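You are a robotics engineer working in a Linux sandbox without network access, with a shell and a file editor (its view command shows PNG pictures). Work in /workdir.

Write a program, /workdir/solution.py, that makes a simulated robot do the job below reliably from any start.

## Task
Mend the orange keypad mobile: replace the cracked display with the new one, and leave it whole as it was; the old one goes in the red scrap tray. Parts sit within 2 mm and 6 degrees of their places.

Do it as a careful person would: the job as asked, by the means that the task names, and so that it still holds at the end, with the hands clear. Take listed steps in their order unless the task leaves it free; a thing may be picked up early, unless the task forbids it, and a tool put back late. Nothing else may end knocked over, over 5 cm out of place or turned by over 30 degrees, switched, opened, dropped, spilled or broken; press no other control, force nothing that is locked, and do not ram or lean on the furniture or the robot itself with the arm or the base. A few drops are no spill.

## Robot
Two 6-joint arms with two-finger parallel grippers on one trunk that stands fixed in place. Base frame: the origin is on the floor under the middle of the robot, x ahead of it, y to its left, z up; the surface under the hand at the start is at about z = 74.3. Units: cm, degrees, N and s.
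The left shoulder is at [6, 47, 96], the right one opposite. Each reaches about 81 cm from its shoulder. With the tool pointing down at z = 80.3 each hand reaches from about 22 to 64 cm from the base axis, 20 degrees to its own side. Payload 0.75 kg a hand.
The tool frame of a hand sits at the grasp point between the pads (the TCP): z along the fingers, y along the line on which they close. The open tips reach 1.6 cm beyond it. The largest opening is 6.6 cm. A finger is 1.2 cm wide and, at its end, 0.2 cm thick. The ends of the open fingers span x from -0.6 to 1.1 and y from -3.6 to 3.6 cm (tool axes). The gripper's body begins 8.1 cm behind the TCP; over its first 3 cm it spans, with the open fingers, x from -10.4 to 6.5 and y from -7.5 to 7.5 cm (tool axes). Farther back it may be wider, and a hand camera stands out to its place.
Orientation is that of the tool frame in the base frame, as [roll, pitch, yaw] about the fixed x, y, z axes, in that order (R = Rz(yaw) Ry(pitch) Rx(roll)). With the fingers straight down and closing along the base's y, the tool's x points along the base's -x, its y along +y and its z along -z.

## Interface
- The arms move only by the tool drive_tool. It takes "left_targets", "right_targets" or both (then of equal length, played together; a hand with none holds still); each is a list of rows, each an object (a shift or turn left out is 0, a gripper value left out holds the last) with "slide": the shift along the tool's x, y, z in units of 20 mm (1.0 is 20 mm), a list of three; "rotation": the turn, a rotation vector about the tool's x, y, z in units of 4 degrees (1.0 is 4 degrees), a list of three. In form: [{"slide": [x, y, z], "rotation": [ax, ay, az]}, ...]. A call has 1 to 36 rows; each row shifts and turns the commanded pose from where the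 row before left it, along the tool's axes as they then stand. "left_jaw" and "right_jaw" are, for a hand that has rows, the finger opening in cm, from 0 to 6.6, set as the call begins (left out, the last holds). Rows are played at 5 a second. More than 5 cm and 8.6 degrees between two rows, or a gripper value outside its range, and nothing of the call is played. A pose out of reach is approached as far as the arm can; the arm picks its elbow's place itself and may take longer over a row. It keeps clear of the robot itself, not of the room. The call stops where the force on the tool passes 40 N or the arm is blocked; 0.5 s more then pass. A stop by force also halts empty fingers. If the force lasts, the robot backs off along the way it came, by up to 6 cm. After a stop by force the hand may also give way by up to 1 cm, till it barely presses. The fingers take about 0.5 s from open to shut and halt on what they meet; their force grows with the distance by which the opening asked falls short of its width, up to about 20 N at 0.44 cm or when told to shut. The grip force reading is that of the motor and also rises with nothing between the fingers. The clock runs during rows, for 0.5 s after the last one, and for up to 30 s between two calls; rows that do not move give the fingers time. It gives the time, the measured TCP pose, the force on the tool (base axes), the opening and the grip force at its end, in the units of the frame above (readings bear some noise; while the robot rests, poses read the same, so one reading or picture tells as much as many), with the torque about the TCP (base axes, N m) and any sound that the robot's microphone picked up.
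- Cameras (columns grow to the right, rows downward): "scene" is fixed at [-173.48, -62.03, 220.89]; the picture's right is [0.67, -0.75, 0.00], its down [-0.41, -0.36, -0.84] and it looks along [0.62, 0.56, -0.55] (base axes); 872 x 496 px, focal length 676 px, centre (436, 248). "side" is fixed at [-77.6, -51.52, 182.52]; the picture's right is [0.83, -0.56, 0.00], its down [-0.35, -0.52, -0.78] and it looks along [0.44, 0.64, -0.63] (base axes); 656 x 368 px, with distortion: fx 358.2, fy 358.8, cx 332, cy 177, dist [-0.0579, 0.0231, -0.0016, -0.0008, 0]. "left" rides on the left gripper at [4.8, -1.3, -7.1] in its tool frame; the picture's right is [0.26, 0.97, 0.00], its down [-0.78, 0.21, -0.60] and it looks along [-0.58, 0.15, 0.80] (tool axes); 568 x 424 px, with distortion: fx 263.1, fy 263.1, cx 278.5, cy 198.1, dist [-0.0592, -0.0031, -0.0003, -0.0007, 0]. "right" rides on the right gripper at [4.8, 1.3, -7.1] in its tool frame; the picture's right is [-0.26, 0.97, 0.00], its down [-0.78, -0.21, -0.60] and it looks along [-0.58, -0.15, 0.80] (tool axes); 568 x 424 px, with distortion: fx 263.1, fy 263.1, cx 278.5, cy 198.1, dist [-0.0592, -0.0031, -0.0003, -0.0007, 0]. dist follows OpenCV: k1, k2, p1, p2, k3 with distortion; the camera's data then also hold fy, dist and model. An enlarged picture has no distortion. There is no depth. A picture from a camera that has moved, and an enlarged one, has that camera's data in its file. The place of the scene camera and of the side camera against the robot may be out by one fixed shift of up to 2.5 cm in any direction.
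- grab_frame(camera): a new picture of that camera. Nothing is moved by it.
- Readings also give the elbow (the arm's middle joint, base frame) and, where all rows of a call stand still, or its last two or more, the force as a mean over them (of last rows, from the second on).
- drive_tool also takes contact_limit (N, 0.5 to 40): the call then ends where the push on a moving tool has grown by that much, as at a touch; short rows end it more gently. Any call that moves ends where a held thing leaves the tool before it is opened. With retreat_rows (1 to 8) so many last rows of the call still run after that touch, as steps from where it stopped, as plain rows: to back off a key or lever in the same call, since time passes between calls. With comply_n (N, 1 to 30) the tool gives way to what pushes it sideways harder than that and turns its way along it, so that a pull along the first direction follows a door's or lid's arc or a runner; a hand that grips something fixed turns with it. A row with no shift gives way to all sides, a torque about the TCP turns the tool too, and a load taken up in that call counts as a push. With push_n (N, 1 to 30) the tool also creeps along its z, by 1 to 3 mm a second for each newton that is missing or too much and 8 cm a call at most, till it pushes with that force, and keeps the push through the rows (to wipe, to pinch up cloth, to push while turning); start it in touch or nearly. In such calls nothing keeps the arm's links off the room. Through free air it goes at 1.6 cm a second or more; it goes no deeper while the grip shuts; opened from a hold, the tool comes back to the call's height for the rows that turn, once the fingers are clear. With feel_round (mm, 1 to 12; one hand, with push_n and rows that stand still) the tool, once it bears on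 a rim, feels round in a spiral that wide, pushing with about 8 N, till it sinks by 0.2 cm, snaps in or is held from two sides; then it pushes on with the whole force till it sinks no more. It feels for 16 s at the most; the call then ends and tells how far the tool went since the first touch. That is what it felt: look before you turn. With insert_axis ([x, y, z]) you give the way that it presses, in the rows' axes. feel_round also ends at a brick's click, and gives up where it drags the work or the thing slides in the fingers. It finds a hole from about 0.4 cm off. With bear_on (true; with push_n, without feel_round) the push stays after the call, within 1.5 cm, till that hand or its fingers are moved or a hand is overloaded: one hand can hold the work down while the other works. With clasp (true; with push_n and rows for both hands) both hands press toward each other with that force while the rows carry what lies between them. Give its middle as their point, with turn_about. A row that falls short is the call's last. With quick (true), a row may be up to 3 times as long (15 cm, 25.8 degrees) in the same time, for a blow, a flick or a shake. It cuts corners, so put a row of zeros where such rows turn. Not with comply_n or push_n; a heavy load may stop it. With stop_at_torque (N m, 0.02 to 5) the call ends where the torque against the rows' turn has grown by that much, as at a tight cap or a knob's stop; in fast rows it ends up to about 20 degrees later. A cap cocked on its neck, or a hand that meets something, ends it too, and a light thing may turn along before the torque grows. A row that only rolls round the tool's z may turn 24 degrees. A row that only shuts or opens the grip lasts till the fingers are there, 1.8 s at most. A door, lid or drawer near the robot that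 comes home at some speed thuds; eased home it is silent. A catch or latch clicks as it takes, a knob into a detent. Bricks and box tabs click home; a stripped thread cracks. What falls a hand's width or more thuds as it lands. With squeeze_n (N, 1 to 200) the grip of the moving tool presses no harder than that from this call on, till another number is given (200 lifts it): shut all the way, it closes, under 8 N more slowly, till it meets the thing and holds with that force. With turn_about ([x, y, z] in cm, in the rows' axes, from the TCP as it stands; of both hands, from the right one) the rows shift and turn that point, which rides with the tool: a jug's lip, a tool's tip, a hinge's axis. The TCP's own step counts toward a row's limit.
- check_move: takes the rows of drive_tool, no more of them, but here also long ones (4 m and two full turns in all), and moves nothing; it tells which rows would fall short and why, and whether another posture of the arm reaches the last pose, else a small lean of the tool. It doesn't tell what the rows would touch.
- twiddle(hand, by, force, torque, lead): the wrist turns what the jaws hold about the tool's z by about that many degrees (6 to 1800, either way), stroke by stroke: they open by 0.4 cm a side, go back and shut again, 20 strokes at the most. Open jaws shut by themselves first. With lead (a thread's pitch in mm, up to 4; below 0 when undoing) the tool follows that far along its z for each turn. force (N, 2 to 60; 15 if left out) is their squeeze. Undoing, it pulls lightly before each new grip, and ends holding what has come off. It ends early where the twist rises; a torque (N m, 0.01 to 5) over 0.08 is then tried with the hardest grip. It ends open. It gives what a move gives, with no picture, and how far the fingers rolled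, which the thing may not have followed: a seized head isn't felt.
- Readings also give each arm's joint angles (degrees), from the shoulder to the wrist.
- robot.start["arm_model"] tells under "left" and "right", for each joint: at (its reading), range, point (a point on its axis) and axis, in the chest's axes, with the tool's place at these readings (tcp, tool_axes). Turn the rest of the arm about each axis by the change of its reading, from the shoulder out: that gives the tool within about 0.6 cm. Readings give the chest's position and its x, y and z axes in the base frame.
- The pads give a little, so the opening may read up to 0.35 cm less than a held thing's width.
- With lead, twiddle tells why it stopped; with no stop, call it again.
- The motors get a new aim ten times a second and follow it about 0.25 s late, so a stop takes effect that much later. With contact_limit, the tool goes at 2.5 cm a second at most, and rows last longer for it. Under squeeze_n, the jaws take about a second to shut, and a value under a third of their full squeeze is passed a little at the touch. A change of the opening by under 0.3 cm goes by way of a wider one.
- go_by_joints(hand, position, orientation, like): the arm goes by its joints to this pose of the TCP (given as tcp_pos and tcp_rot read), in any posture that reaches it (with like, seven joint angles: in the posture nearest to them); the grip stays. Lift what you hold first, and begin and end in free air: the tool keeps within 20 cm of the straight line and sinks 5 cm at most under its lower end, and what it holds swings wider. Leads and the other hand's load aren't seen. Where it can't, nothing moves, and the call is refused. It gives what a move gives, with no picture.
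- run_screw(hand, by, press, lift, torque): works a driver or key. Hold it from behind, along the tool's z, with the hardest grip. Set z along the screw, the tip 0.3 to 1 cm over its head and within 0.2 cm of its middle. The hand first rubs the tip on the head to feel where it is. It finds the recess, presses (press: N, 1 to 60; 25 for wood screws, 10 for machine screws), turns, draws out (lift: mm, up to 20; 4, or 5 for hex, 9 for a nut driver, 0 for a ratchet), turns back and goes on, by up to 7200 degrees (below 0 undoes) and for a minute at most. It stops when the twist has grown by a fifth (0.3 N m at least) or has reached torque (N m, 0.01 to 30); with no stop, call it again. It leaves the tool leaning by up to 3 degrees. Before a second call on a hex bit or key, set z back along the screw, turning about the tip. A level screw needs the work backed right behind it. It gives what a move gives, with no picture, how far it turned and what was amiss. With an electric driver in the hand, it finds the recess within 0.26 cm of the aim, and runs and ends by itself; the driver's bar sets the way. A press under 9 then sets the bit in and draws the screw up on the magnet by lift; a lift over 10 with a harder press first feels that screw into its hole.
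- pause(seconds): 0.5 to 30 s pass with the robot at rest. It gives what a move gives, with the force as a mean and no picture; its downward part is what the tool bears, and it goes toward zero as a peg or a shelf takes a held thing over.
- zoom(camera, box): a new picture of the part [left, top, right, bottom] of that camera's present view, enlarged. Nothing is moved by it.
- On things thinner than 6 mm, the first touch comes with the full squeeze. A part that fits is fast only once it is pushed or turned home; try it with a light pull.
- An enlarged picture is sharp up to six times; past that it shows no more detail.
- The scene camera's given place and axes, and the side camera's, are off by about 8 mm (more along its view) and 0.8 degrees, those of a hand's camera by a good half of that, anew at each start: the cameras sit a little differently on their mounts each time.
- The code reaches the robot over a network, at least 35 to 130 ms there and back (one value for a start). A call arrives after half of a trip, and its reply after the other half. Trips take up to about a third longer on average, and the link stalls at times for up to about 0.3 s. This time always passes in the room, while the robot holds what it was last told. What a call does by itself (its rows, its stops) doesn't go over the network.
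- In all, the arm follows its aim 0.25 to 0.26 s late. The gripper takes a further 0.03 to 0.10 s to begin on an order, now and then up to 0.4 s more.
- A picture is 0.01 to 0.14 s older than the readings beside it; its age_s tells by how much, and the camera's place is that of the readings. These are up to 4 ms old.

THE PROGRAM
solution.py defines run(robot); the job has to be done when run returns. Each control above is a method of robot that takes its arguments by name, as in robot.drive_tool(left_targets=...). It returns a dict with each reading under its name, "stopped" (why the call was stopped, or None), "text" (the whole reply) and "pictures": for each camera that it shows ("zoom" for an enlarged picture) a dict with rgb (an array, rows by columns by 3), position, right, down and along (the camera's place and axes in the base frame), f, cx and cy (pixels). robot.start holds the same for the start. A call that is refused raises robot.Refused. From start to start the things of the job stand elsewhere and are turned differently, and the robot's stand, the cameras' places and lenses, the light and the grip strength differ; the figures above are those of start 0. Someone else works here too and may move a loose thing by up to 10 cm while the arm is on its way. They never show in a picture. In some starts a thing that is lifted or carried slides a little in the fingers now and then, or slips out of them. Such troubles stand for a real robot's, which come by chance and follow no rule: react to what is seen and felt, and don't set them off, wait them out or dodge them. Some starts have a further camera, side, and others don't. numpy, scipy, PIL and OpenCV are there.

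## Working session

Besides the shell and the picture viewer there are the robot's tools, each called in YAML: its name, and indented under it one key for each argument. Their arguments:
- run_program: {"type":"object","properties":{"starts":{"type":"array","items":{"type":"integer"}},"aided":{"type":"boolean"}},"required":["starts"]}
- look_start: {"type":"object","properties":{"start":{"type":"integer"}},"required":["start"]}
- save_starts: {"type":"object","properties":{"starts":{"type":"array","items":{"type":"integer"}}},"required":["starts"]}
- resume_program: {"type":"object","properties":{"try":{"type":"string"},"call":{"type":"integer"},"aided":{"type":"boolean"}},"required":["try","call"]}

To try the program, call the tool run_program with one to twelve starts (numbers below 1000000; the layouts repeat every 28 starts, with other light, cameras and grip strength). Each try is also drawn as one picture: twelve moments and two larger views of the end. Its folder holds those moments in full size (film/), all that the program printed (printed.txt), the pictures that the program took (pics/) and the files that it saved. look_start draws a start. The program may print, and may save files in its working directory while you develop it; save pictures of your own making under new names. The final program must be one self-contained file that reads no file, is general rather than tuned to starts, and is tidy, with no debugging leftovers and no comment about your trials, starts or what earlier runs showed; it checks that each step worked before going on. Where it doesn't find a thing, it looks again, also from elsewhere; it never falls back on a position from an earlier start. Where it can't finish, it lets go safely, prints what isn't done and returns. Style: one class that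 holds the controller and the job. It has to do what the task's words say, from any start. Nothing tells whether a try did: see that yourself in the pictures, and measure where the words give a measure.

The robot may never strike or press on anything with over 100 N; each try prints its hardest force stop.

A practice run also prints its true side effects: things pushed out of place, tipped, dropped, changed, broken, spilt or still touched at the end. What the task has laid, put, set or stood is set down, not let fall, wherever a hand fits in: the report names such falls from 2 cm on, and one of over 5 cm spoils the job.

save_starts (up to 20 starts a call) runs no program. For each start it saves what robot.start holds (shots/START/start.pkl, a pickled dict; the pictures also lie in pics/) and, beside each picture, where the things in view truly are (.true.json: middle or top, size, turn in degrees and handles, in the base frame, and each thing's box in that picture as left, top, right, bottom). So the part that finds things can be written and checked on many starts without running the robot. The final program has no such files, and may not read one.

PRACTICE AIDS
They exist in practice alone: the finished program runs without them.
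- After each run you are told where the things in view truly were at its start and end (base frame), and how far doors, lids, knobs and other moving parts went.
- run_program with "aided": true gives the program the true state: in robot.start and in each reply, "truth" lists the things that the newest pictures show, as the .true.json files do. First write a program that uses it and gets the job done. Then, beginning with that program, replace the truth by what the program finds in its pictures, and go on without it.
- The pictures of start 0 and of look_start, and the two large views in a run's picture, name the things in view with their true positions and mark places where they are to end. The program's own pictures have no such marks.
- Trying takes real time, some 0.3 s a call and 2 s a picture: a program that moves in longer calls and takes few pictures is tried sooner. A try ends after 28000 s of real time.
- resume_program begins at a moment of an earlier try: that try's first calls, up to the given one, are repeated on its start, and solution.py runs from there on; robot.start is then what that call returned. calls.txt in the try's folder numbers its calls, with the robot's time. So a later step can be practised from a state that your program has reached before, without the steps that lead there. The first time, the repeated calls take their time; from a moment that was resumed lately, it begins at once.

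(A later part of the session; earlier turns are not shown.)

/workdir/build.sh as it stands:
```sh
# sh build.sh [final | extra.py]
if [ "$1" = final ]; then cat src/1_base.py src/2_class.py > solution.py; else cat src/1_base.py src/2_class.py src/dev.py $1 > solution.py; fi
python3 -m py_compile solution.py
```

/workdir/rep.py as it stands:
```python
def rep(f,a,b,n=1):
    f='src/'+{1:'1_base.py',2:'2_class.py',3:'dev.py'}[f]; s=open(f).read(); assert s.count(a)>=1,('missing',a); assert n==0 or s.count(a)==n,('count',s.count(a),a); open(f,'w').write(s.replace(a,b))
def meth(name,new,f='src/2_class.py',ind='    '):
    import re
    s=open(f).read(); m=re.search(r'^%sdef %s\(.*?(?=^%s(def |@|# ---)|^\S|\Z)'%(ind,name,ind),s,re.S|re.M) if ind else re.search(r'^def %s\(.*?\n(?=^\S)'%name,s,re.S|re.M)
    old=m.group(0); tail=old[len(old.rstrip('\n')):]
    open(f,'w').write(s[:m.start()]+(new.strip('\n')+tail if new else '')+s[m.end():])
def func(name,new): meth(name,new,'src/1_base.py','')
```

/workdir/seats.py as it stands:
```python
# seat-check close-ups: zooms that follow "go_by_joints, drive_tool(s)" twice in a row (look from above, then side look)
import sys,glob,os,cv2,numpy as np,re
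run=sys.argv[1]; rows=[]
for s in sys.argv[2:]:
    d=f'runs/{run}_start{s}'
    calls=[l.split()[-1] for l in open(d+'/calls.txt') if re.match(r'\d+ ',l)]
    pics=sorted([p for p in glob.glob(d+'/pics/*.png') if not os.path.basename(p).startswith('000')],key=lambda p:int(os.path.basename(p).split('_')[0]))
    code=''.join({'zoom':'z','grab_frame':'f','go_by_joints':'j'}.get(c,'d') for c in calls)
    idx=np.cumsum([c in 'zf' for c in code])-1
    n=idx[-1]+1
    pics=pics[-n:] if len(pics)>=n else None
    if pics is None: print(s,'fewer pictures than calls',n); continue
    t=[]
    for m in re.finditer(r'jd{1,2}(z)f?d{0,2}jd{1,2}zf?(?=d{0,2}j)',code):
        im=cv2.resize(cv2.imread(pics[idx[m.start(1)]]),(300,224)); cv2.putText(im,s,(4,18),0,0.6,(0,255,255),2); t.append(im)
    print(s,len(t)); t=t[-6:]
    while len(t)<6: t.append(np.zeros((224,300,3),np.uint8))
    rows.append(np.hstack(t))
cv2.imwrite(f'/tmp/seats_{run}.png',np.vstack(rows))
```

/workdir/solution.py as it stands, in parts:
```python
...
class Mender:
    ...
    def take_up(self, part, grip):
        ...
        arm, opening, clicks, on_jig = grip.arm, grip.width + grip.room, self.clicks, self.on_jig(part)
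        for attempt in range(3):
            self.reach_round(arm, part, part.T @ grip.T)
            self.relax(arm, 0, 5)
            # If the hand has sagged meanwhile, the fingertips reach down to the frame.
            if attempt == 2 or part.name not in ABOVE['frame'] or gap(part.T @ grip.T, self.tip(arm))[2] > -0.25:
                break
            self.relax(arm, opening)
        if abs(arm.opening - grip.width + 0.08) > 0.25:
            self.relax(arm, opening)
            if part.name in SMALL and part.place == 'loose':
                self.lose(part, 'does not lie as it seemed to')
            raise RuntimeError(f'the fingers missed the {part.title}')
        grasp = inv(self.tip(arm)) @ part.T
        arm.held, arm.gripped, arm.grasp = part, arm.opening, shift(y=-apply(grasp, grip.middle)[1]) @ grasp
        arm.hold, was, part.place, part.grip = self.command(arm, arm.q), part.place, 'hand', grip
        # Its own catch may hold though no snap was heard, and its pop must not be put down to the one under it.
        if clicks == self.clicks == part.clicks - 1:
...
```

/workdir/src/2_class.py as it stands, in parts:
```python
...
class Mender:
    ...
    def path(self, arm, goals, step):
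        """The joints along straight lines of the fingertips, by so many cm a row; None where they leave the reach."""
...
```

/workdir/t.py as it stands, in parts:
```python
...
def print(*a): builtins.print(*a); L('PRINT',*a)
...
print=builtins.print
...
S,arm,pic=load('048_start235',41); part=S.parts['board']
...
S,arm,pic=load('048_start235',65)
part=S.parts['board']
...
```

```bash
cd /workdir && sh build.sh final; grep -A12 "== pick old" runs/054_start337/log.txt | cut -c1-200 | head -30; echo; grep -A7 "== pick board from seat" runs/054_start332/log.txt | cut -c1-200; grep leads runs/054_start33[27]/log.txt | cut -c1-200; echo; for f in runs/04[6-9]_start*/log.txt runs/054*/log.txt; do grep -A8 "== pick old from seat" $f | grep -m1 "shut w" | awk -v f=$f '{printf "%s ", $3}'; done; echo; grep -l "does not come free" runs/0[3-5]*/printed.txt
```

```text
== pick old from seat t=235.3 call 189 cpu 14 left at [-1.   -0.    0.29] dir 180 lean 30 cost 1.6
  aim 1.1 s [-0.03 -0.04  0.13 -0.1   0.09 -0.03]
   p47 fix l ok 392/472 jump [ 0.03 -0.    0.06 -0.2  -0.13 -0.17] tip [ 2.25 -0.21  2.83]
   p47 see old ok sh0.84 n173 col0.52 [ 3.19 -0.    0.34 -0.48  0.57 -0.12] d [-0.01 -0.    0.04 -0.48  0.57 -0.12] TRUE 3.2,0.0 z0.3..0.8 y0 t0
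     settle 4 [-0.14 -0.01 -0.02 -0.03  0.32 -0.08]
  shut w 4.29 tip [2.18 0.   0.58]
   p48 see old ok sh0.85 n160 col0.39 [ 3.19 -0.03  0.34  0.05 -0.52 -0.06] d [ 0.    0.    0.01 -0.11 -0.74 -0.06] TRUE 3.2,0.0 z0.3..0.9 y0 t0
  let go [ 3.19 -0.03  0.34  0.05 -0.52 -0.06] F [14.0, -14.5, -23.7]
PRINT Trying again: the cracked display does not come free by itself.
  aim 0.9 s [ 0.09  0.01  0.09  0.11 -0.3  -0.15]
== pick old from seat t=261.7 call 214 cpu 15 right at [0.   0.   0.17] dir 180 lean 15 cost 3.4
  aim 0.9 s [0. 0. 0. 0. 0. 0.]
   p49 fix r ok 358/495 jump [-0.58 -0.26 -0.21  0.27 -0.56 -0.25] tip [ 2.53 -0.29  2.12]
   p49 see old ok sh0.95 n197 col0.53 [ 3.18 -0.02  0.37  0.15  0.75 -0.27] d [-0.01  0.01  0.04  0.1   1.27 -0.21] TRUE 3.2,0.0 z0.3..0.8 y0 t0
     settle 5 [-0.    0.02  0.03  0.23  0.18 -0.08]
  shut w 4.08 tip [ 3.2  -0.02  0.5 ]
   p50 see old ok sh0.99 n175 col0.25 [ 3.02  0.06  1.14  0.44  0.9  -0.2 ] d [-0.03  0.01  0.08  0.04  0.61 -0.31] TRUE 3.1,0.1 z1.1..1.7 y0 t0
  held w 4.08 grasp off [-0.02  0.01  0.05  0.01  0.43 -0.17] clicks 0
  carry to [ 19.94 -13.02  -1.58  -0.14  -0.11  -3.06]
   p51 see old ok sh0.99 n176 col0.42 [ 20.   -13.07   0.27  -0.22  -0.29  -3.1 ] d [ 0.01 -0.    0.   -0.02 -0.17 -0.01] TRUE 20.0,-12.9 z0.3..0.9 y-3 t1
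   p52 fix r FAILED 0/0 jump [0. 0. 0. 0. 0. 0.] tip [ 20.09 -13.03   1.62]
   p52 see tray ok sh0.98 n60 col0.71 [ 19.97 -13.19  -2.15   0.32   0.17  -2.91] d [ 0.04 -0.17 -0.17  0.46  0.29  0.14] TRUE 20.0,-13.0 z-2.0..0.4 y-3 t0
   p53 see old ok sh0.99 n175 col0.44 [ 20.04 -13.15   1.68   0.58   0.26  -2.79] d [ 0.   -0.    0.   -0.01 -0.01  0.  ] TRUE 20.0,-13.0 z1.7..2.3 y-3 t0

== pick board from seat t=202.4 call 165 cpu 12 right at [1.2  0.   0.23] dir 180 lean 15 cost 0.0
  aim 1.1 s [-0.02  0.08  0.03  0.2   0.1   0.05]
   p43 fix r ok 306/414 jump [-0.03  0.04  0.05 -0.37 -0.18 -0.01] tip [ 1.52 -0.33  2.74]
   p43 see board ok sh0.66 n107 col0.72 [ 0.01 -0.01  1.02 -0.87 -3.21 -0.26] d [ 0.01 -0.01  0.12 -0.87 -3.21 -0.26] TRUE 0.0,0.0 z0.9..1.3 y0 t0
   p43 see board ok sh0.70 n113 col0.78 [ 0.   -0.01  0.91 -0.29 -0.25 -0.07] d [ 0.   -0.01  0.01 -0.29 -0.25 -0.07] TRUE 0.0,0.0 z0.9..1.3 y0 t0
   p43 see board ok sh0.70 n113 col0.78 [ 0.   -0.01  0.91 -0.29 -0.25 -0.07] d [ 0.   -0.01  0.01 -0.29 -0.25 -0.07] TRUE 0.0,0.0 z0.9..1.3 y0 t0
   p43 see board ok sh0.86 n140 col0.77 [ 0.01 -0.    0.9  -0.99 -0.27 -0.08] d [ 0.01 -0.    0.   -0.99 -0.27 -0.08] TRUE 0.0,0.0 z0.9..1.3 y0 t0
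     settle 4 [-0.02  0.05  0.1  -0.03  0.11 -0.15]
runs/054_start332/log.txt:left leads [-0.18 -0.95 -0.5  -0.27 -0.33 -0.18] [0.18 0.95 0.5  0.27 0.33 0.18]
runs/054_start332/log.txt:right leads [-0.19 -0.8  -0.43 -0.03  0.05 -0.21] [0.2  0.67 0.41 0.25 0.35 0.36]
runs/054_start337/log.txt:left leads [-0.17 -0.72 -0.58 -0.22  0.13 -0.07] [ 0.24  0.69  0.33 -0.05  0.36  0.26]
runs/054_start337/log.txt:right leads [-0.18 -0.95 -0.55 -0.22 -0.2  -0.28] [0.2  0.8  0.45 0.36 0.34 0.21]

4.08 4.09 4.09 4.09 4.06 4.08 4.09 4.1 4.07 4.09 4.07 4.1 4.07 4.1 4.09 4.1 4.09 4.07 4.12 4.11 4.08 4.07 4.1 4.1 4.05 4.08 4.08 4.08 4.09 4.07 4.07 4.09 4.09 4.08 4.1 4.09 4.09 4.09 4.07 4.09 4.11 4.1 4.06 4.09 4.09 4.09 4.08 4.09 4.11 4.29 
runs/053_start337/printed.txt
runs/054_start337/printed.txt
```

```bash
cd /workdir && python3 - <<'E'
import glob,re,collections,numpy as np
W=collections.defaultdict(list); G=collections.Counter()
width=dict(cover=5.4,battery=4,speaker=3,camera=1.2,frame=5.4,board=3.08,old=4.2,new=4.2)
for f in glob.glob('runs/0[3-5]*_start*/log.txt'):
    if int(f[5:8])<34: continue
    cur=None
    for l in open(f):
        m=re.match(r'== pick (\w+) from (\w+).* at \[\s*(\S+).*dir (\S+) lean (\S+)',l)
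        if m: cur=m.groups()
        m=re.match(r'\s+shut w (\S+)',l)
        if m and cur and cur[1]=='seat':
            W[cur[0]].append(float(m[1])-width[cur[0]])
            if cur[0]=='old': G[(round(float(cur[2]),1),abs(int(cur[3])),cur[4])]+=1
np.set_printoptions(precision=2,suppress=True)
for k,v in W.items(): v=np.sort(v); print(k,len(v),v[:3],np.median(v).round(2),v[-5:])
print(sorted(G.items()))
E
```

```text
cover 98 [-0.11 -0.11 -0.11] -0.08 [-0.05 -0.05 -0.05 -0.05 -0.04]
battery 98 [-0.14 -0.13 -0.13] -0.11 [-0.08 -0.08 -0.08 -0.07 -0.07]
speaker 99 [-0.15 -0.15 -0.15] -0.11 [-0.08 -0.08 -0.08 -0.08 -0.07]
camera 98 [-0.15 -0.15 -0.14] -0.11 [-0.08 -0.08 -0.07 -0.07 -0.07]
frame 89 [-0.08 -0.07 -0.07] -0.04 [-0.01 -0.01 -0.01 -0.01 -0.01]
board 90 [-0.13 -0.13 -0.13] -0.1 [-0.07 -0.06 -0.06 -0.06 -0.06]
old 91 [-0.15 -0.15 -0.14] -0.11 [-0.09 -0.09 -0.09 -0.08  0.09]
[((-1.0, 0, '15'), 3), ((-1.0, 180, '20'), 2), ((-1.0, 180, '30'), 1), ((-0.4, 0, '15'), 7), ((-0.4, 0, '20'), 1), ((-0.4, 180, '15'), 72), ((-0.4, 180, '20'), 2), ((-0.0, 0, '15'), 2), ((0.0, 180, '15'), 1)]
```

```bash
cd /workdir && python3 - <<'E'
from rep import *
rep(2,"""        if abs(arm.opening - grip.width + 0.08) > 0.25:
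""","""        # In the phone, a grip that is only a little too wide has caught the shell as well.
        if abs(arm.opening - grip.width + 0.08) > (0.14 if part.place == 'seat' else 0.25):
""")
E
sh build.sh final && awk 'length>120' solution.py; cp solution.py final_v3.py; grep -c Dev solution.py
```

```text
0
```

run_program:
  starts: [339,340,341,342,343,344,345,346,347,348,349,350]

```text
start 339: the program ran to its end; ended at 675 s after 640 calls; force stops 0; side effects: none; picture: runs/055_start339/film.png
truly, at the start (base frame, cm): new display middle [36.9, 5.0, 74.6], turned -78.0 degrees; front shell middle [45.0, 14.0, 76.9], turned -90.0 degrees; grey middle frame middle [45.0, 14.0, 77.3], turned -90.0 degrees; orange back cover middle [45.0, 14.0, 78.2], turned -90.0 degrees; red scrap tray top [32.0, -6.0, 74.7], turned -93.0 degrees; red scrap tray middle [32.0, -6.0, 75.5], turned -93.0 degrees; white spray pump middle [28.5, -24.3, 78.7], turned -90.0 degrees; yellow cloth middle [46.0, -27.5, 75.5]; phone repair leaflet middle [74.0, 7.4, 87.3], turned -87.0 degrees
truly, at the end (base frame, cm): new display middle [45.0, 10.8, 76.9], turned -90.0 degrees; blue main board middle [45.0, 14.0, 77.4], turned -90.0 degrees; green phone battery middle [45.0, 16.9, 77.8], turned -90.0 degrees; black speaker box middle [44.9, 10.6, 77.8], turned -90.0 degrees; camera module middle [45.0, 8.8, 77.8], turned -89.0 degrees; grey middle frame middle [45.0, 14.0, 77.3], turned -90.0 degrees; orange back cover middle [45.0, 14.0, 78.2], turned -90.0 degrees; cracked display middle [32.0, -6.0, 75.0], turned -93.0 degrees; red scrap tray top [32.3, -6.1, 74.7], turned -93.0 degrees; white spray pump middle [28.5, -24.3, 78.7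], turned -90.0 degrees; yellow cloth middle [46.0, -27.5, 75.5]; red scrap tray middle [32.3, -6.1, 75.5], turned -93.0 degrees; white tray middle [67.8, -38.0, 75.5], turned -90.0 degrees
Trying again: the fingers missed the battery.
Trying again: the battery is not where it was.
The new display is in, the phone is closed and the cracked display lies in the tray.

start 340: the program ran to its end; ended at 680 s after 658 calls; force stops 0; side effects: none; picture: runs/055_start340/film.png
truly, at the start (base frame, cm): new display middle [44.3, -15.8, 75.3], turned -77.0 degrees; front shell middle [45.0, 4.0, 76.9], turned -90.0 degrees; grey middle frame middle [45.0, 4.0, 77.3], turned -90.0 degrees; orange back cover middle [45.0, 4.0, 78.2], turned -90.0 degrees; red scrap tray top [32.0, -16.0, 74.7], turned -93.0 degrees; white spray pump middle [28.5, -34.3, 78.7], turned -90.0 degrees; red scrap tray middle [32.0, -16.0, 75.5], turned -93.0 degrees; yellow cloth middle [46.0, -37.5, 75.5]; phone repair leaflet middle [72.6, 7.2, 87.3], turned -96.0 degrees
truly, at the end (base frame, cm): new display middle [45.0, 0.8, 76.9], turned -90.0 degrees; blue main board middle [45.0, 4.0, 77.4], turned -90.0 degrees; green phone battery middle [45.0, 6.9, 77.8], turned -90.0 degrees; black speaker box middle [44.9, 0.5, 77.8], turned -90.0 degrees; camera module middle [44.9, -1.3, 77.8], turned -90.0 degrees; front shell middle [45.0, 4.0, 76.9], turned -90.0 degrees; grey middle frame middle [45.0, 4.0, 77.3], turned -90.0 degrees; orange back cover middle [45.0, 4.0, 78.2], turned -90.0 degrees; cracked display middle [32.1, -15.8, 75.0], turned -93.0 degrees; red scrap tray top [32.0, -16.0, 74.7], turned -93.0 degrees; white spray pump middle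 [28.5, -34.3, 78.7], turned -90.0 degrees; yellow cloth middle [46.0, -37.5, 75.5]; red scrap tray middle [32.0, -16.0, 75.5], turned -93.0 degrees
Trying again: the back cover slipped out of the fingers.
The new display is in, the phone is closed and the cracked display lies in the tray.

start 341: the program ran to its end; ended at 720 s after 725 calls; force stops 0; side effects: none; picture: runs/055_start341/film.png
truly, at the start (base frame, cm): new display middle [50.1, -10.1, 75.4], turned -88.0 degrees; front shell middle [50.0, 9.0, 76.9], turned -90.0 degrees; grey middle frame middle [50.0, 9.0, 77.3], turned -90.0 degrees; orange back cover middle [50.0, 9.0, 78.2], turned -90.0 degrees; red scrap tray top [37.0, -11.0, 74.7], turned -93.0 degrees; red scrap tray middle [37.0, -11.0, 75.5], turned -93.0 degrees; white spray pump middle [33.5, -29.3, 78.7], turned -90.0 degrees
truly, at the end (base frame, cm): new display middle [50.0, 5.8, 76.9], turned -90.0 degrees; blue main board middle [50.0, 9.0, 77.4], turned -90.0 degrees; green phone battery middle [50.0, 11.9, 77.8], turned -90.0 degrees; black speaker box middle [49.9, 5.6, 77.8], turned -90.0 degrees; camera module middle [49.9, 3.7, 77.8], turned -90.0 degrees; front shell middle [50.0, 9.0, 76.9], turned -90.0 degrees; grey middle frame middle [50.0, 9.0, 77.3], turned -90.0 degrees; orange back cover middle [50.0, 9.0, 78.2], turned -90.0 degrees; cracked display middle [36.9, -11.0, 75.0], turned -93.0 degrees; red scrap tray top [37.0, -11.0, 74.7], turned -93.0 degrees; white spray pump middle [33.5, -29.3, 78.7], turned -90.0 degrees; yellow cloth middle [51.0, -32.5, 75.5]; red scrap tray middle [37.0, -11.0, 75.5], turned -93.0 degrees
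The new display is in, the phone is closed and the cracked display lies in the tray.

start 342: the program ran to its end; ended at 683 s after 635 calls; force stops 0; side effects: none; picture: runs/055_start342/film.png
truly, at the start (base frame, cm): new display middle [51.0, -4.9, 74.6], turned -113.0 degrees; front shell middle [45.0, 9.0, 76.9], turned -90.0 degrees; grey middle frame middle [45.0, 9.0, 77.3], turned -90.0 degrees; orange back cover middle [45.0, 9.0, 78.2], turned -90.0 degrees; red scrap tray top [32.0, -11.0, 74.7], turned -93.0 degrees; red scrap tray middle [32.0, -11.0, 75.5], turned -93.0 degrees; white spray pump middle [28.5, -29.3, 78.7], turned -90.0 degrees; yellow cloth middle [46.0, -32.5, 75.5]; phone repair leaflet middle [71.7, 3.3, 87.3], turned -87.0 degrees
truly, at the end (base frame, cm): new display middle [45.0, 5.8, 76.9], turned -90.0 degrees; blue main board middle [45.0, 9.0, 77.4], turned -90.0 degrees; green phone battery middle [45.0, 11.9, 77.8], turned -90.0 degrees; black speaker box middle [45.0, 5.6, 77.8], turned -90.0 degrees; camera module middle [45.0, 3.8, 77.8], turned -90.0 degrees; front shell middle [45.0, 9.0, 76.9], turned -90.0 degrees; grey middle frame middle [45.0, 9.0, 77.3], turned -90.0 degrees; orange back cover middle [45.0, 9.0, 78.2], turned -90.0 degrees; cracked display middle [32.0, -10.8, 75.0], turned -93.0 degrees; red scrap tray top [32.0, -11.0, 74.7], turned -93.0 degrees; white spray pump middle [28.5, -29.3, 78.7], turned -90.0 degrees; yellow cloth middle [46.0, -32.5, 75.5]; red scrap tray middle [32.0, -11.0, 75.5], turned -93.0 degrees
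The new display is in, the phone is closed and the cracked display lies in the tray.

start 343: the program ran to its end; ended at 596 s after 555 calls; force stops 0; side effects: none; picture: runs/055_start343/film.png
truly, at the start (base frame, cm): new display middle [50.7, -11.9, 75.1], turned -94.0 degrees; front shell middle [45.0, 4.0, 76.9], turned -90.0 degrees; grey middle frame middle [45.0, 4.0, 77.3], turned -90.0 degrees; orange back cover middle [45.0, 4.0, 78.2], turned -90.0 degrees; red scrap tray top [37.6, -14.2, 74.7], turned 88.0 degrees; red scrap tray middle [37.6, -14.2, 75.5], turned 88.0 degrees; white spray pump middle [28.5, -34.3, 78.7], turned -90.0 degrees; yellow cloth middle [46.0, -37.5, 75.5]
truly, at the end (base frame, cm): new display middle [45.0, 0.8, 76.9], turned -90.0 degrees; front shell middle [45.0, 4.0, 76.9], turned -90.0 degrees; grey middle frame middle [45.0, 4.0, 77.3], turned -90.0 degrees; orange back cover middle [45.0, 4.0, 78.2], turned -90.0 degrees; cracked display middle [37.8, -14.1, 75.0], turned -92.0 degrees; red scrap tray top [37.5, -14.2, 74.7], turned 88.0 degrees; white spray pump middle [28.5, -34.3, 78.7], turned -90.0 degrees; yellow cloth middle [46.0, -37.5, 75.5]; red scrap tray middle [37.5, -14.2, 75.5], turned 88.0 degrees
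The new display is in, the phone is closed and the cracked display lies in the tray.

start 344: the program ran to its end; ended at 630 s after 601 calls; force stops 0; side effects: none; picture: runs/055_start344/film.png
truly, at the start (base frame, cm): new display middle [43.0, -13.7, 75.0], turned -94.0 degrees; front shell middle [45.0, 4.0, 76.9], turned -90.0 degrees; grey middle frame middle [45.0, 4.0, 77.3], turned -90.0 degrees; orange back cover middle [45.0, 4.0, 78.2], turned -90.0 degrees; red scrap tray top [32.0, -16.0, 74.7], turned -93.0 degrees; red scrap tray middle [32.0, -16.0, 75.5], turned -93.0 degrees; white spray pump middle [28.5, -34.3, 78.7], turned -90.0 degrees; yellow cloth middle [46.0, -37.5, 75.5]; phone repair leaflet middle [71.0, 9.9, 87.3], turned -88.0 degrees
truly, at the end (base frame, cm): blue main board middle [45.0, 4.0, 77.4], turned -90.0 degrees; green phone battery middle [45.0, 6.9, 77.8], turned -90.0 degrees; black speaker box middle [45.0, 0.6, 77.8], turned -90.0 degrees; camera module middle [45.0, -1.2, 77.8], turned -90.0 degrees; front shell middle [45.0, 4.0, 76.9], turned -90.0 degrees; grey middle frame middle [45.0, 4.0, 77.3], turned -90.0 degrees; orange back cover middle [45.0, 4.0, 78.2], turned -90.0 degrees; cracked display middle [31.7, -15.9, 75.0], turned -93.0 degrees; red scrap tray top [31.7, -16.0, 74.7], turned -93.0 degrees; white spray pump middle [28.5, -34.3, 78.7], turned -90.0 degrees; yellow cloth middle [46.0, -37.5, 75.5]; red scrap tray middle [31.7, -16.0, 75.5], turned -93.0 degrees
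Trying again: the camera module is not where it was.
The new display is in, the phone is closed and the cracked display lies in the tray.

start 345: the program ran to its end; ended at 673 s after 580 calls; force stops 0; side effects: none; picture: runs/055_start345/film.png
truly, at the start (base frame, cm): new display middle [49.4, -18.7, 75.1], turned -102.0 degrees; front shell middle [45.0, 4.0, 76.9], turned -90.0 degrees; grey middle frame middle [45.0, 4.0, 77.3], turned -90.0 degrees; orange back cover middle [45.0, 4.0, 78.2], turned -90.0 degrees; red scrap tray top [32.0, -16.0, 74.7], turned -93.0 degrees; red scrap tray middle [32.0, -16.0, 75.5], turned -93.0 degrees; white spray pump middle [28.5, -34.3, 78.7], turned -90.0 degrees; yellow cloth middle [46.0, -37.5, 75.5]; phone repair leaflet middle [71.7, 9.9, 87.3], turned -94.0 degrees
truly, at the end (base frame, cm): new display middle [45.0, 0.8, 76.9], turned -90.0 degrees; blue main board middle [45.0, 4.0, 77.4], turned -90.0 degrees; green phone battery middle [45.0, 6.9, 77.8], turned -90.0 degrees; black speaker box middle [45.0, 0.6, 77.8], turned -90.0 degrees; camera module middle [45.0, -1.2, 77.8], turned -90.0 degrees; front shell middle [45.0, 4.0, 76.9], turned -90.0 degrees; grey middle frame middle [45.0, 4.0, 77.3], turned -90.0 degrees; orange back cover middle [45.0, 4.0, 78.2], turned -90.0 degrees; cracked display middle [32.1, -15.8, 75.0], turned -94.0 degrees; red scrap tray top [31.9, -16.0, 74.7], turned -93.0 degrees; white spray pump middle [28.5, -34.3, 78.7], turned -90.0 degrees; yellow cloth middle [46.0, -37.5, 75.5]; red scrap tray middle [31.9, -16.0, 75.5], turned -93.0 degrees
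The new display is in, the phone is closed and the cracked display lies in the tray.

start 346: the program ran to its end; ended at 708 s after 649 calls; force stops 0; side effects: none; picture: runs/055_start346/film.png
truly, at the start (base frame, cm): new display middle [54.8, -8.8, 74.6], turned -91.0 degrees; front shell middle [45.0, 4.0, 76.9], turned -90.0 degrees; grey middle frame middle [45.0, 4.0, 77.3], turned -90.0 degrees; orange back cover middle [45.0, 4.0, 78.2], turned -90.0 degrees; red scrap tray top [32.0, -16.0, 74.7], turned -93.0 degrees; red scrap tray middle [32.0, -16.0, 75.5], turned -93.0 degrees; white spray pump middle [28.5, -34.3, 78.7], turned -90.0 degrees; yellow cloth middle [46.0, -37.5, 75.5]
truly, at the end (base frame, cm): new display middle [45.0, 0.8, 76.9], turned -90.0 degrees; blue main board middle [45.0, 4.0, 77.4], turned -90.0 degrees; green phone battery middle [45.0, 6.9, 77.8], turned -90.0 degrees; black speaker box middle [44.9, 0.6, 77.8], turned -91.0 degrees; camera module middle [44.9, -1.2, 77.8], turned -90.0 degrees; front shell middle [45.0, 4.0, 76.9], turned -90.0 degrees; grey middle frame middle [45.0, 4.0, 77.3], turned -90.0 degrees; orange back cover middle [45.0, 4.0, 78.2], turned -90.0 degrees; cracked display middle [32.0, -15.9, 75.0], turned -94.0 degrees; red scrap tray top [31.9, -16.0, 74.7], turned -93.0 degrees; white spray pump middle [28.5, -34.3, 78.7], turned -90.0 degrees; yellow cloth middle [46.0, -37.5, 75.5]; red scrap tray middle [31.9, -16.0, 75.5], turned -93.0 degrees
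The new display is in, the phone is closed and the cracked display lies in the tray.

start 347: the program ran to its end; ended at 622 s after 595 calls; force stops 0; side effects: none; picture: runs/055_start347/film.png
truly, at the start (base frame, cm): new display middle [41.4, -22.7, 74.6], turned -97.0 degrees; front shell middle [45.0, -1.0, 76.9], turned -90.0 degrees; grey middle frame middle [45.0, -1.0, 77.3], turned -90.0 degrees; orange back cover middle [45.0, -1.0, 78.2], turned -90.0 degrees; red scrap tray top [32.0, -21.0, 74.7], turned -93.0 degrees; red scrap tray middle [32.0, -21.0, 75.5], turned -93.0 degrees; white spray pump middle [28.5, -39.3, 78.7], turned -90.0 degrees; yellow cloth middle [46.0, -42.5, 75.5]; phone repair leaflet middle [71.3, -6.9, 87.3], turned -87.0 degrees
truly, at the end (base frame, cm): new display middle [45.0, -4.2, 76.9], turned -90.0 degrees; blue main board middle [45.0, -1.0, 77.4], turned -90.0 degrees; green phone battery middle [45.0, 1.9, 77.8], turned -90.0 degrees; black speaker box middle [45.0, -4.4, 77.8], turned -90.0 degrees; camera module middle [45.0, -6.2, 77.8], turned -91.0 degrees; front shell middle [45.0, -1.0, 76.9], turned -90.0 degrees; grey middle frame middle [45.0, -1.0, 77.3], turned -90.0 degrees; orange back cover middle [45.0, -1.0, 78.2], turned -90.0 degrees; cracked display middle [32.2, -20.8, 75.0], turned -94.0 degrees; red scrap tray top [31.9, -21.0, 74.7], turned -93.0 degrees; white spray pump middle [28.5, -39.3, 78.7], turned -90.0 degrees; red scrap tray middle [31.9, -21.0, 75.5], turned -93.0 degrees; yellow cloth middle [46.0, -42.5, 75.5]
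The new display is in, the phone is closed and the cracked display lies in the tray.

start 348: the program ran to its end; ended at 733 s after 684 calls; force stops 0; side effects: none; picture: runs/055_start348/film.png
truly, at the start (base frame, cm): new display middle [51.3, -12.0, 75.2], turned -103.0 degrees; front shell middle [45.0, 4.0, 76.9], turned -90.0 degrees; grey middle frame middle [45.0, 4.0, 77.3], turned -90.0 degrees; orange back cover middle [45.0, 4.0, 78.2], turned -90.0 degrees; red scrap tray top [32.0, -16.0, 74.7], turned -93.0 degrees; red scrap tray middle [32.0, -16.0, 75.5], turned -93.0 degrees; white spray pump middle [28.5, -34.3, 78.7], turned -90.0 degrees; yellow cloth middle [46.0, -37.5, 75.5]; phone repair leaflet middle [71.7, -5.5, 87.3], turned -88.0 degrees
truly, at the end (base frame, cm): new display middle [45.0, 0.7, 76.9], turned -90.0 degrees; blue main board middle [45.0, 4.0, 77.4], turned -90.0 degrees; green phone battery middle [45.0, 6.9, 77.8], turned -90.0 degrees; black speaker box middle [45.0, 0.5, 77.8], turned -90.0 degrees; camera module middle [45.0, -1.2, 77.8], turned -90.0 degrees; front shell middle [45.0, 4.0, 76.9], turned -90.0 degrees; grey middle frame middle [45.0, 4.0, 77.3], turned -90.0 degrees; orange back cover middle [45.0, 4.0, 78.2], turned -90.0 degrees; cracked display middle [31.7, -16.1, 75.0], turned -93.0 degrees; red scrap tray top [31.8, -16.0, 74.7], turned -93.0 degrees; white spray pump middle [28.5, -34.3, 78.7], turned -90.0 degrees; yellow cloth middle [46.0, -37.5, 75.5]; red scrap tray middle [31.8, -16.0, 75.5], turned -93.0 degrees
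Trying again: the main board is not where it was.
Trying again: the main board cannot be taken as it seems to lie.
The new display is in, the phone is closed and the cracked display lies in the tray.

start 349: the program ran to its end; ended at 734 s after 714 calls; force stops 0; side effects: none; picture: runs/055_start349/film.png
truly, at the start (base frame, cm): new display middle [44.4, -15.9, 75.0], turned -109.0 degrees; front shell middle [45.0, -1.0, 76.9], turned -90.0 degrees; grey middle frame middle [45.0, -1.0, 77.3], turned -90.0 degrees; orange back cover middle [45.0, -1.0, 78.2], turned -90.0 degrees; red scrap tray top [32.0, -21.0, 74.7], turned -93.0 degrees; white spray pump middle [28.5, -39.3, 78.7], turned -90.0 degrees; yellow cloth middle [46.0, -42.5, 75.5]; red scrap tray middle [32.0, -21.0, 75.5], turned -93.0 degrees; phone repair leaflet middle [72.9, -8.5, 87.3], turned -95.0 degrees; white tray middle [67.8, -53.0, 75.5], turned -90.0 degrees
truly, at the end (base frame, cm): new display middle [45.0, -4.3, 76.9], turned -90.0 degrees; front shell middle [45.0, -1.0, 76.9], turned -90.0 degrees; grey middle frame middle [45.0, -1.0, 77.3], turned -90.0 degrees; orange back cover middle [45.0, -1.0, 78.2], turned -90.0 degrees; cracked display middle [32.0, -21.0, 75.0], turned -93.0 degrees; red scrap tray top [31.8, -21.0, 74.7], turned -93.0 degrees; white spray pump middle [28.5, -39.3, 78.7], turned -90.0 degrees; red scrap tray middle [31.8, -21.0, 75.5], turned -93.0 degrees; yellow cloth middle [46.0, -42.5, 75.5]
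The new display is in, the phone is closed and the cracked display lies in the tray.

start 350: the program ran to its end; ended at 631 s after 592 calls; force stops 0; side effects: none; picture: runs/055_start350/film.png
truly, at the start (base frame, cm): new display middle [43.1, -17.9, 75.1], turned -113.0 degrees; front shell middle [45.0, 4.0, 76.9], turned -90.0 degrees; grey middle frame middle [45.0, 4.0, 77.3], turned -90.0 degrees; orange back cover middle [45.0, 4.0, 78.2], turned -90.0 degrees; red scrap tray top [32.0, -16.0, 74.7], turned -93.0 degrees; red scrap tray middle [32.0, -16.0, 75.5], turned -93.0 degrees; white spray pump middle [28.5, -34.3, 78.7], turned -90.0 degrees; yellow cloth middle [46.0, -37.5, 75.5]; phone repair leaflet middle [75.2, -4.3, 87.3], turned -98.0 degrees
truly, at the end (base frame, cm): new display middle [45.0, 0.8, 76.9], turned -90.0 degrees; blue main board middle [45.0, 4.0, 77.4], turned -90.0 degrees; green phone battery middle [45.0, 6.9, 77.8], turned -90.0 degrees; black speaker box middle [45.0, 0.6, 77.8], turned -90.0 degrees; camera module middle [45.0, -1.2, 77.8], turned -90.0 degrees; front shell middle [45.0, 4.0, 76.9], turned -90.0 degrees; grey middle frame middle [45.0, 4.0, 77.3], turned -90.0 degrees; orange back cover middle [45.0, 4.0, 78.2], turned -90.0 degrees; cracked display middle [31.8, -16.0, 75.0], turned -93.0 degrees; red scrap tray top [31.8, -16.0, 74.7], turned -93.0 degrees; white spray pump middle [28.5, -34.3, 78.7], turned -90.0 degrees; yellow cloth middle [46.0, -37.5, 75.5]; red scrap tray middle [31.8, -16.0, 75.5], turned -93.0 degrees
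The new display is in, the phone is closed and the cracked display lies in the tray.
```

```bash
cd /workdir && python3 seats.py 055 343 344 349; cmp solution.py final_v3.py && cmp solution.py runs/055_start350/solution.py && echo same
```

```text
343 5
344 4
349 5
same
```

View /tmp/seats_055.png

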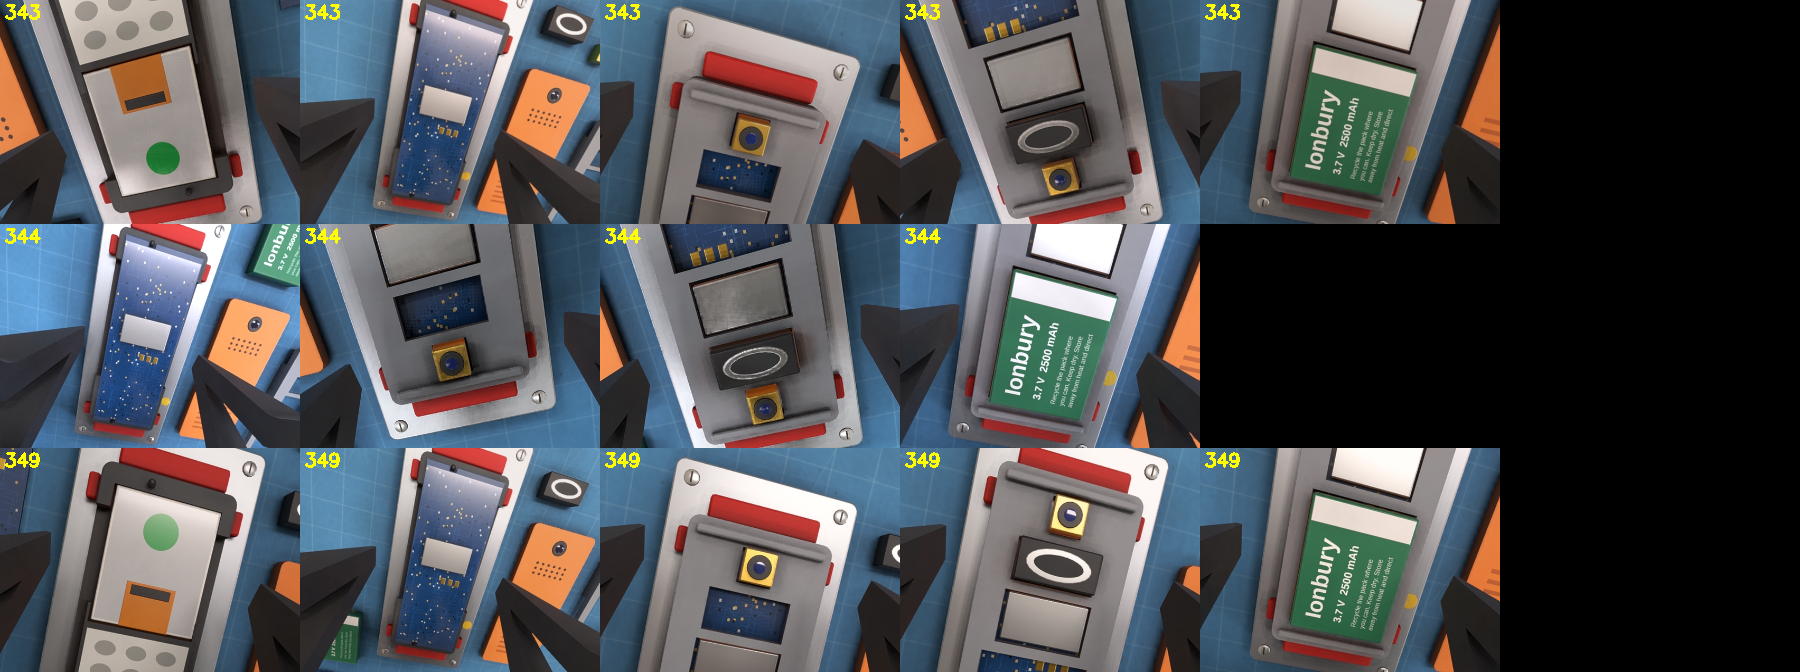

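View /workdir/runs/055_start340/film.png

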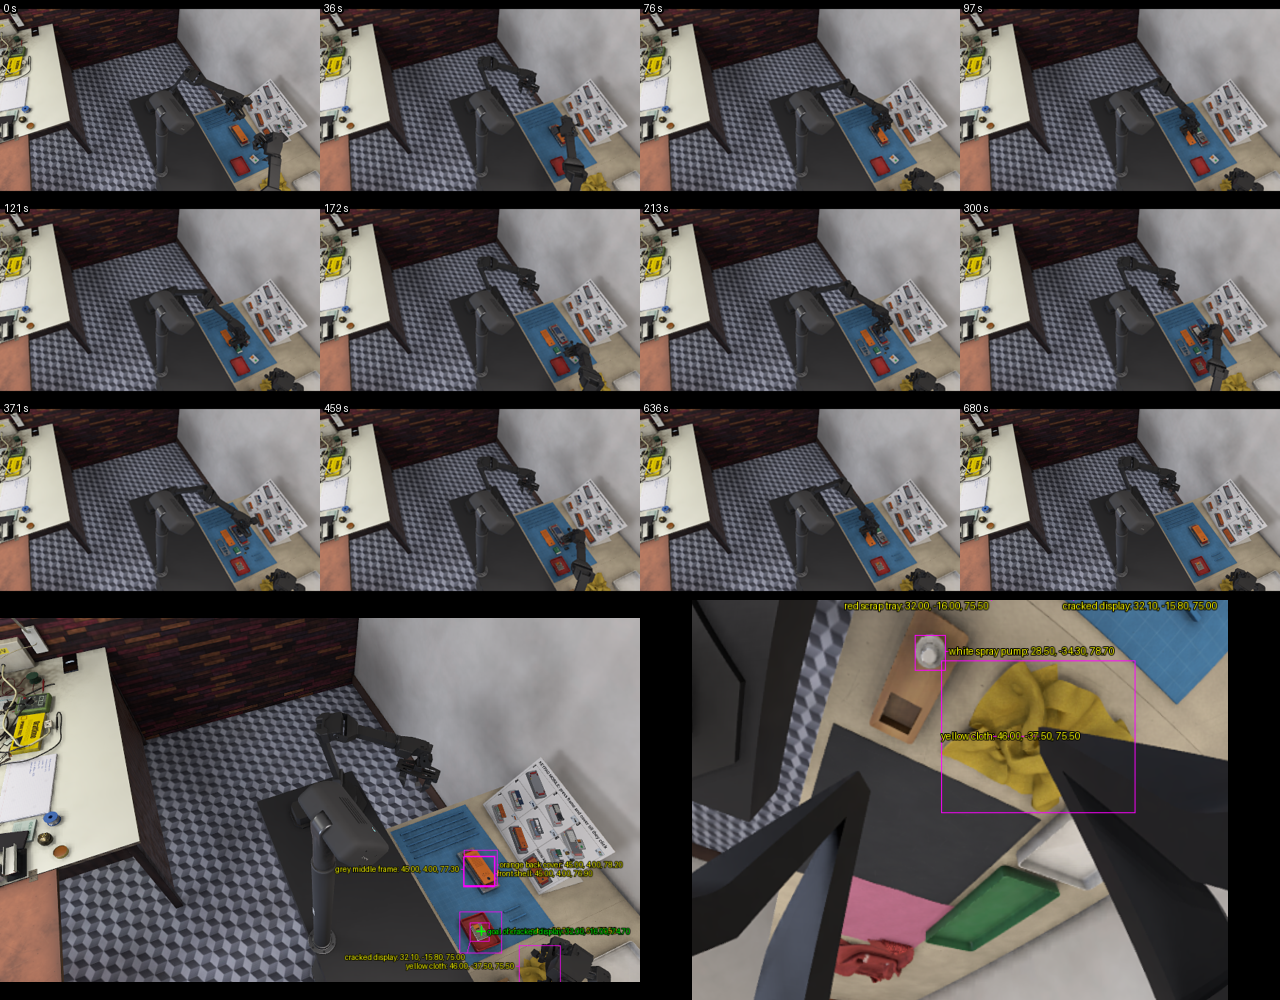

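```bash
cd /workdir && cmp solution.py final_v3.py && echo same && wc -l solution.py && ls runs/055_start344 && cat runs/055_start344/printed.txt | head -30 && ls runs/055_start344/pics | grep png | tr '\n' ' ' && cat seats.py && cat picat.py
```

```text
same
2075 solution.py
calls.txt
film
film.png
pics
printed.txt
solution.py
Trying again: the camera module is not where it was.
The new display is in, the phone is closed and the cracked display lies in the tray.
000_left.png 000_right.png 000_scene.png 000_side.png 010_zoom.png 012_zoom.png 013_left.png 017_left.png 024_zoom.png 026_zoom.png 027_right.png 031_right.png 035_right.png 036_zoom.png 037_zoom.png 041_right.png 044_right.png 049_left.png 053_left.png 057_zoom.png 074_zoom.png 076_zoom.png 077_left.png 083_zoom.png 087_zoom.png 098_zoom.png 102_zoom.png 103_left.png 109_zoom.png 113_zoom.png 123_zoom.png 126_zoom.png 127_left.png 135_zoom.png 140_zoom.png 156_zoom.png 159_zoom.png 160_right.png 167_zoom.png 172_zoom.png 191_zoom.png 195_zoom.png 196_left.png 202_zoom.png 205_zoom.png 219_zoom.png 223_zoom.png 224_left.png 229_zoom.png 234_zoom.png 247_zoom.png 251_zoom.png 253_right.png 255_zoom.png 264_zoom.png 268_right.png 269_zoom.png 281_zoom.png 285_zoom.png 286_zoom.png 299_zoom.png 302_zoom.png 307_zoom.png 310_left.png 311_zoom.png 326_zoom.png 329_zoom.png 330_left.png 332_zoom.png 333_zoom.png 344_zoom.png 347_zoom.png 350_zoom.png 353_zoom.png 357_left.png 358_zoom.png 366_zoom.png 369_zoom.png 370_left.png 372_zoom.png 373_zoom.png 374_left.png 392_zoom.png 395_zoom.png 398_zoom.png 414_right.png 415_zoom.png 422_right.png 423_zoom.png 426_right.png 427_zoom.png 439_zoom.png 442_zoom.png 443_zoom.png 459_zoom.png 486_zoom.png 489_zoom.png 492_zoom.png 495_zoom.png 498_right.png 499_zoom.png 512_zoom.png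 515_zoom.png 516_zoom.png 531_zoom.png 534_zoom.png 538_zoom.png 541_zoom.png 545_left.png 546_zoom.png 560_zoom.png 566_zoom.png 567_zoom.png 584_zoom.png 587_zoom.png 590_zoom.png 594_zoom.png 597_left.png 598_zoom.png 610_zoom.png 613_zoom.png 614_left.png 616_zoom.png 617_zoom.png 627_zoom.png 631_zoom.png 634_zoom.png # seat-check close-ups: zooms that follow "go_by_joints, drive_tool(s)" twice in a row (look from above, then side look)
import sys,glob,os,cv2,numpy as np,re
run=sys.argv[1]; rows=[]
for s in sys.argv[2:]:
    d=f'runs/{run}_start{s}'
    calls=[l.split()[-1] for l in open(d+'/calls.txt') if re.match(r'\d+ ',l)]
    pics=sorted([p for p in glob.glob(d+'/pics/*.png') if not os.path.basename(p).startswith('000')],key=lambda p:int(os.path.basename(p).split('_')[0]))
    code=''.join({'zoom':'z','grab_frame':'f','go_by_joints':'j'}.get(c,'d') for c in calls)
    idx=np.cumsum([c in 'zf' for c in code])-1
    n=idx[-1]+1
    pics=pics[-n:] if len(pics)>=n else None
    if pics is None: print(s,'fewer pictures than calls',n); continue
    t=[]
    for m in re.finditer(r'jd{1,2}(z)f?d{0,2}jd{1,2}zf?(?=d{0,2}j)',code):
        im=cv2.resize(cv2.imread(pics[idx[m.start(1)]]),(300,224)); cv2.putText(im,s,(4,18),0,0.6,(0,255,255),2); t.append(im)
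    print(s,len(t)); t=t[-6:]
    while len(t)<6: t.append(np.zeros((224,300,3),np.uint8))
    rows.append(np.hstack(t))
cv2.imwrite(f'/tmp/seats_{run}.png',np.vstack(rows))
import sys,glob,os,cv2,numpy as np,re
t=[]
for a in sys.argv[1:]:
    d,ns=a.split(':'); d='runs/'+d
    calls=[l.split()[-1] for l in open(d+'/calls.txt') if re.match(r'\d+ ',l)]
    pics=sorted([p for p in glob.glob(d+'/pics/*.png') if not os.path.basename(p).startswith('000')],key=lambda p:int(os.path.basename(p).split('_')[0]))
    idx=np.cumsum([c in('zoom','grab_frame') for c in calls])-1
    for n in map(int,ns.split(',')):
        im=cv2.resize(cv2.imread(pics[idx[n-1]]),(440,328)); cv2.putText(im,f'{d[5:]} call {n}',(4,18),0,.5,(0,255,255),1); t.append(im)
while len(t)%3: t.append(t[0]*0)
cv2.imwrite('/tmp/a.png',np.vstack([np.hstack(t[i:i+3]) for i in range(0,len(t),3)]))
```

```bash
cd /workdir && python3 - <<'E'
import cv2,numpy as np,glob,os
ps=[p for p in sorted(glob.glob('runs/055_start344/pics/*.png')) if 247<=int(os.path.basename(p)[:3])<=358]
t=[]
for p in ps:
    im=cv2.resize(cv2.imread(p),(320,240)); cv2.putText(im,os.path.basename(p),(4,18),0,.55,(0,255,255),2); t.append(im)
while len(t)%5: t.append(t[0]*0)
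cv2.imwrite('/tmp/c344.png',np.vstack([np.hstack(t[i:i+5]) for i in range(0,len(t),5)]))
E
```

```text
(no output)
```

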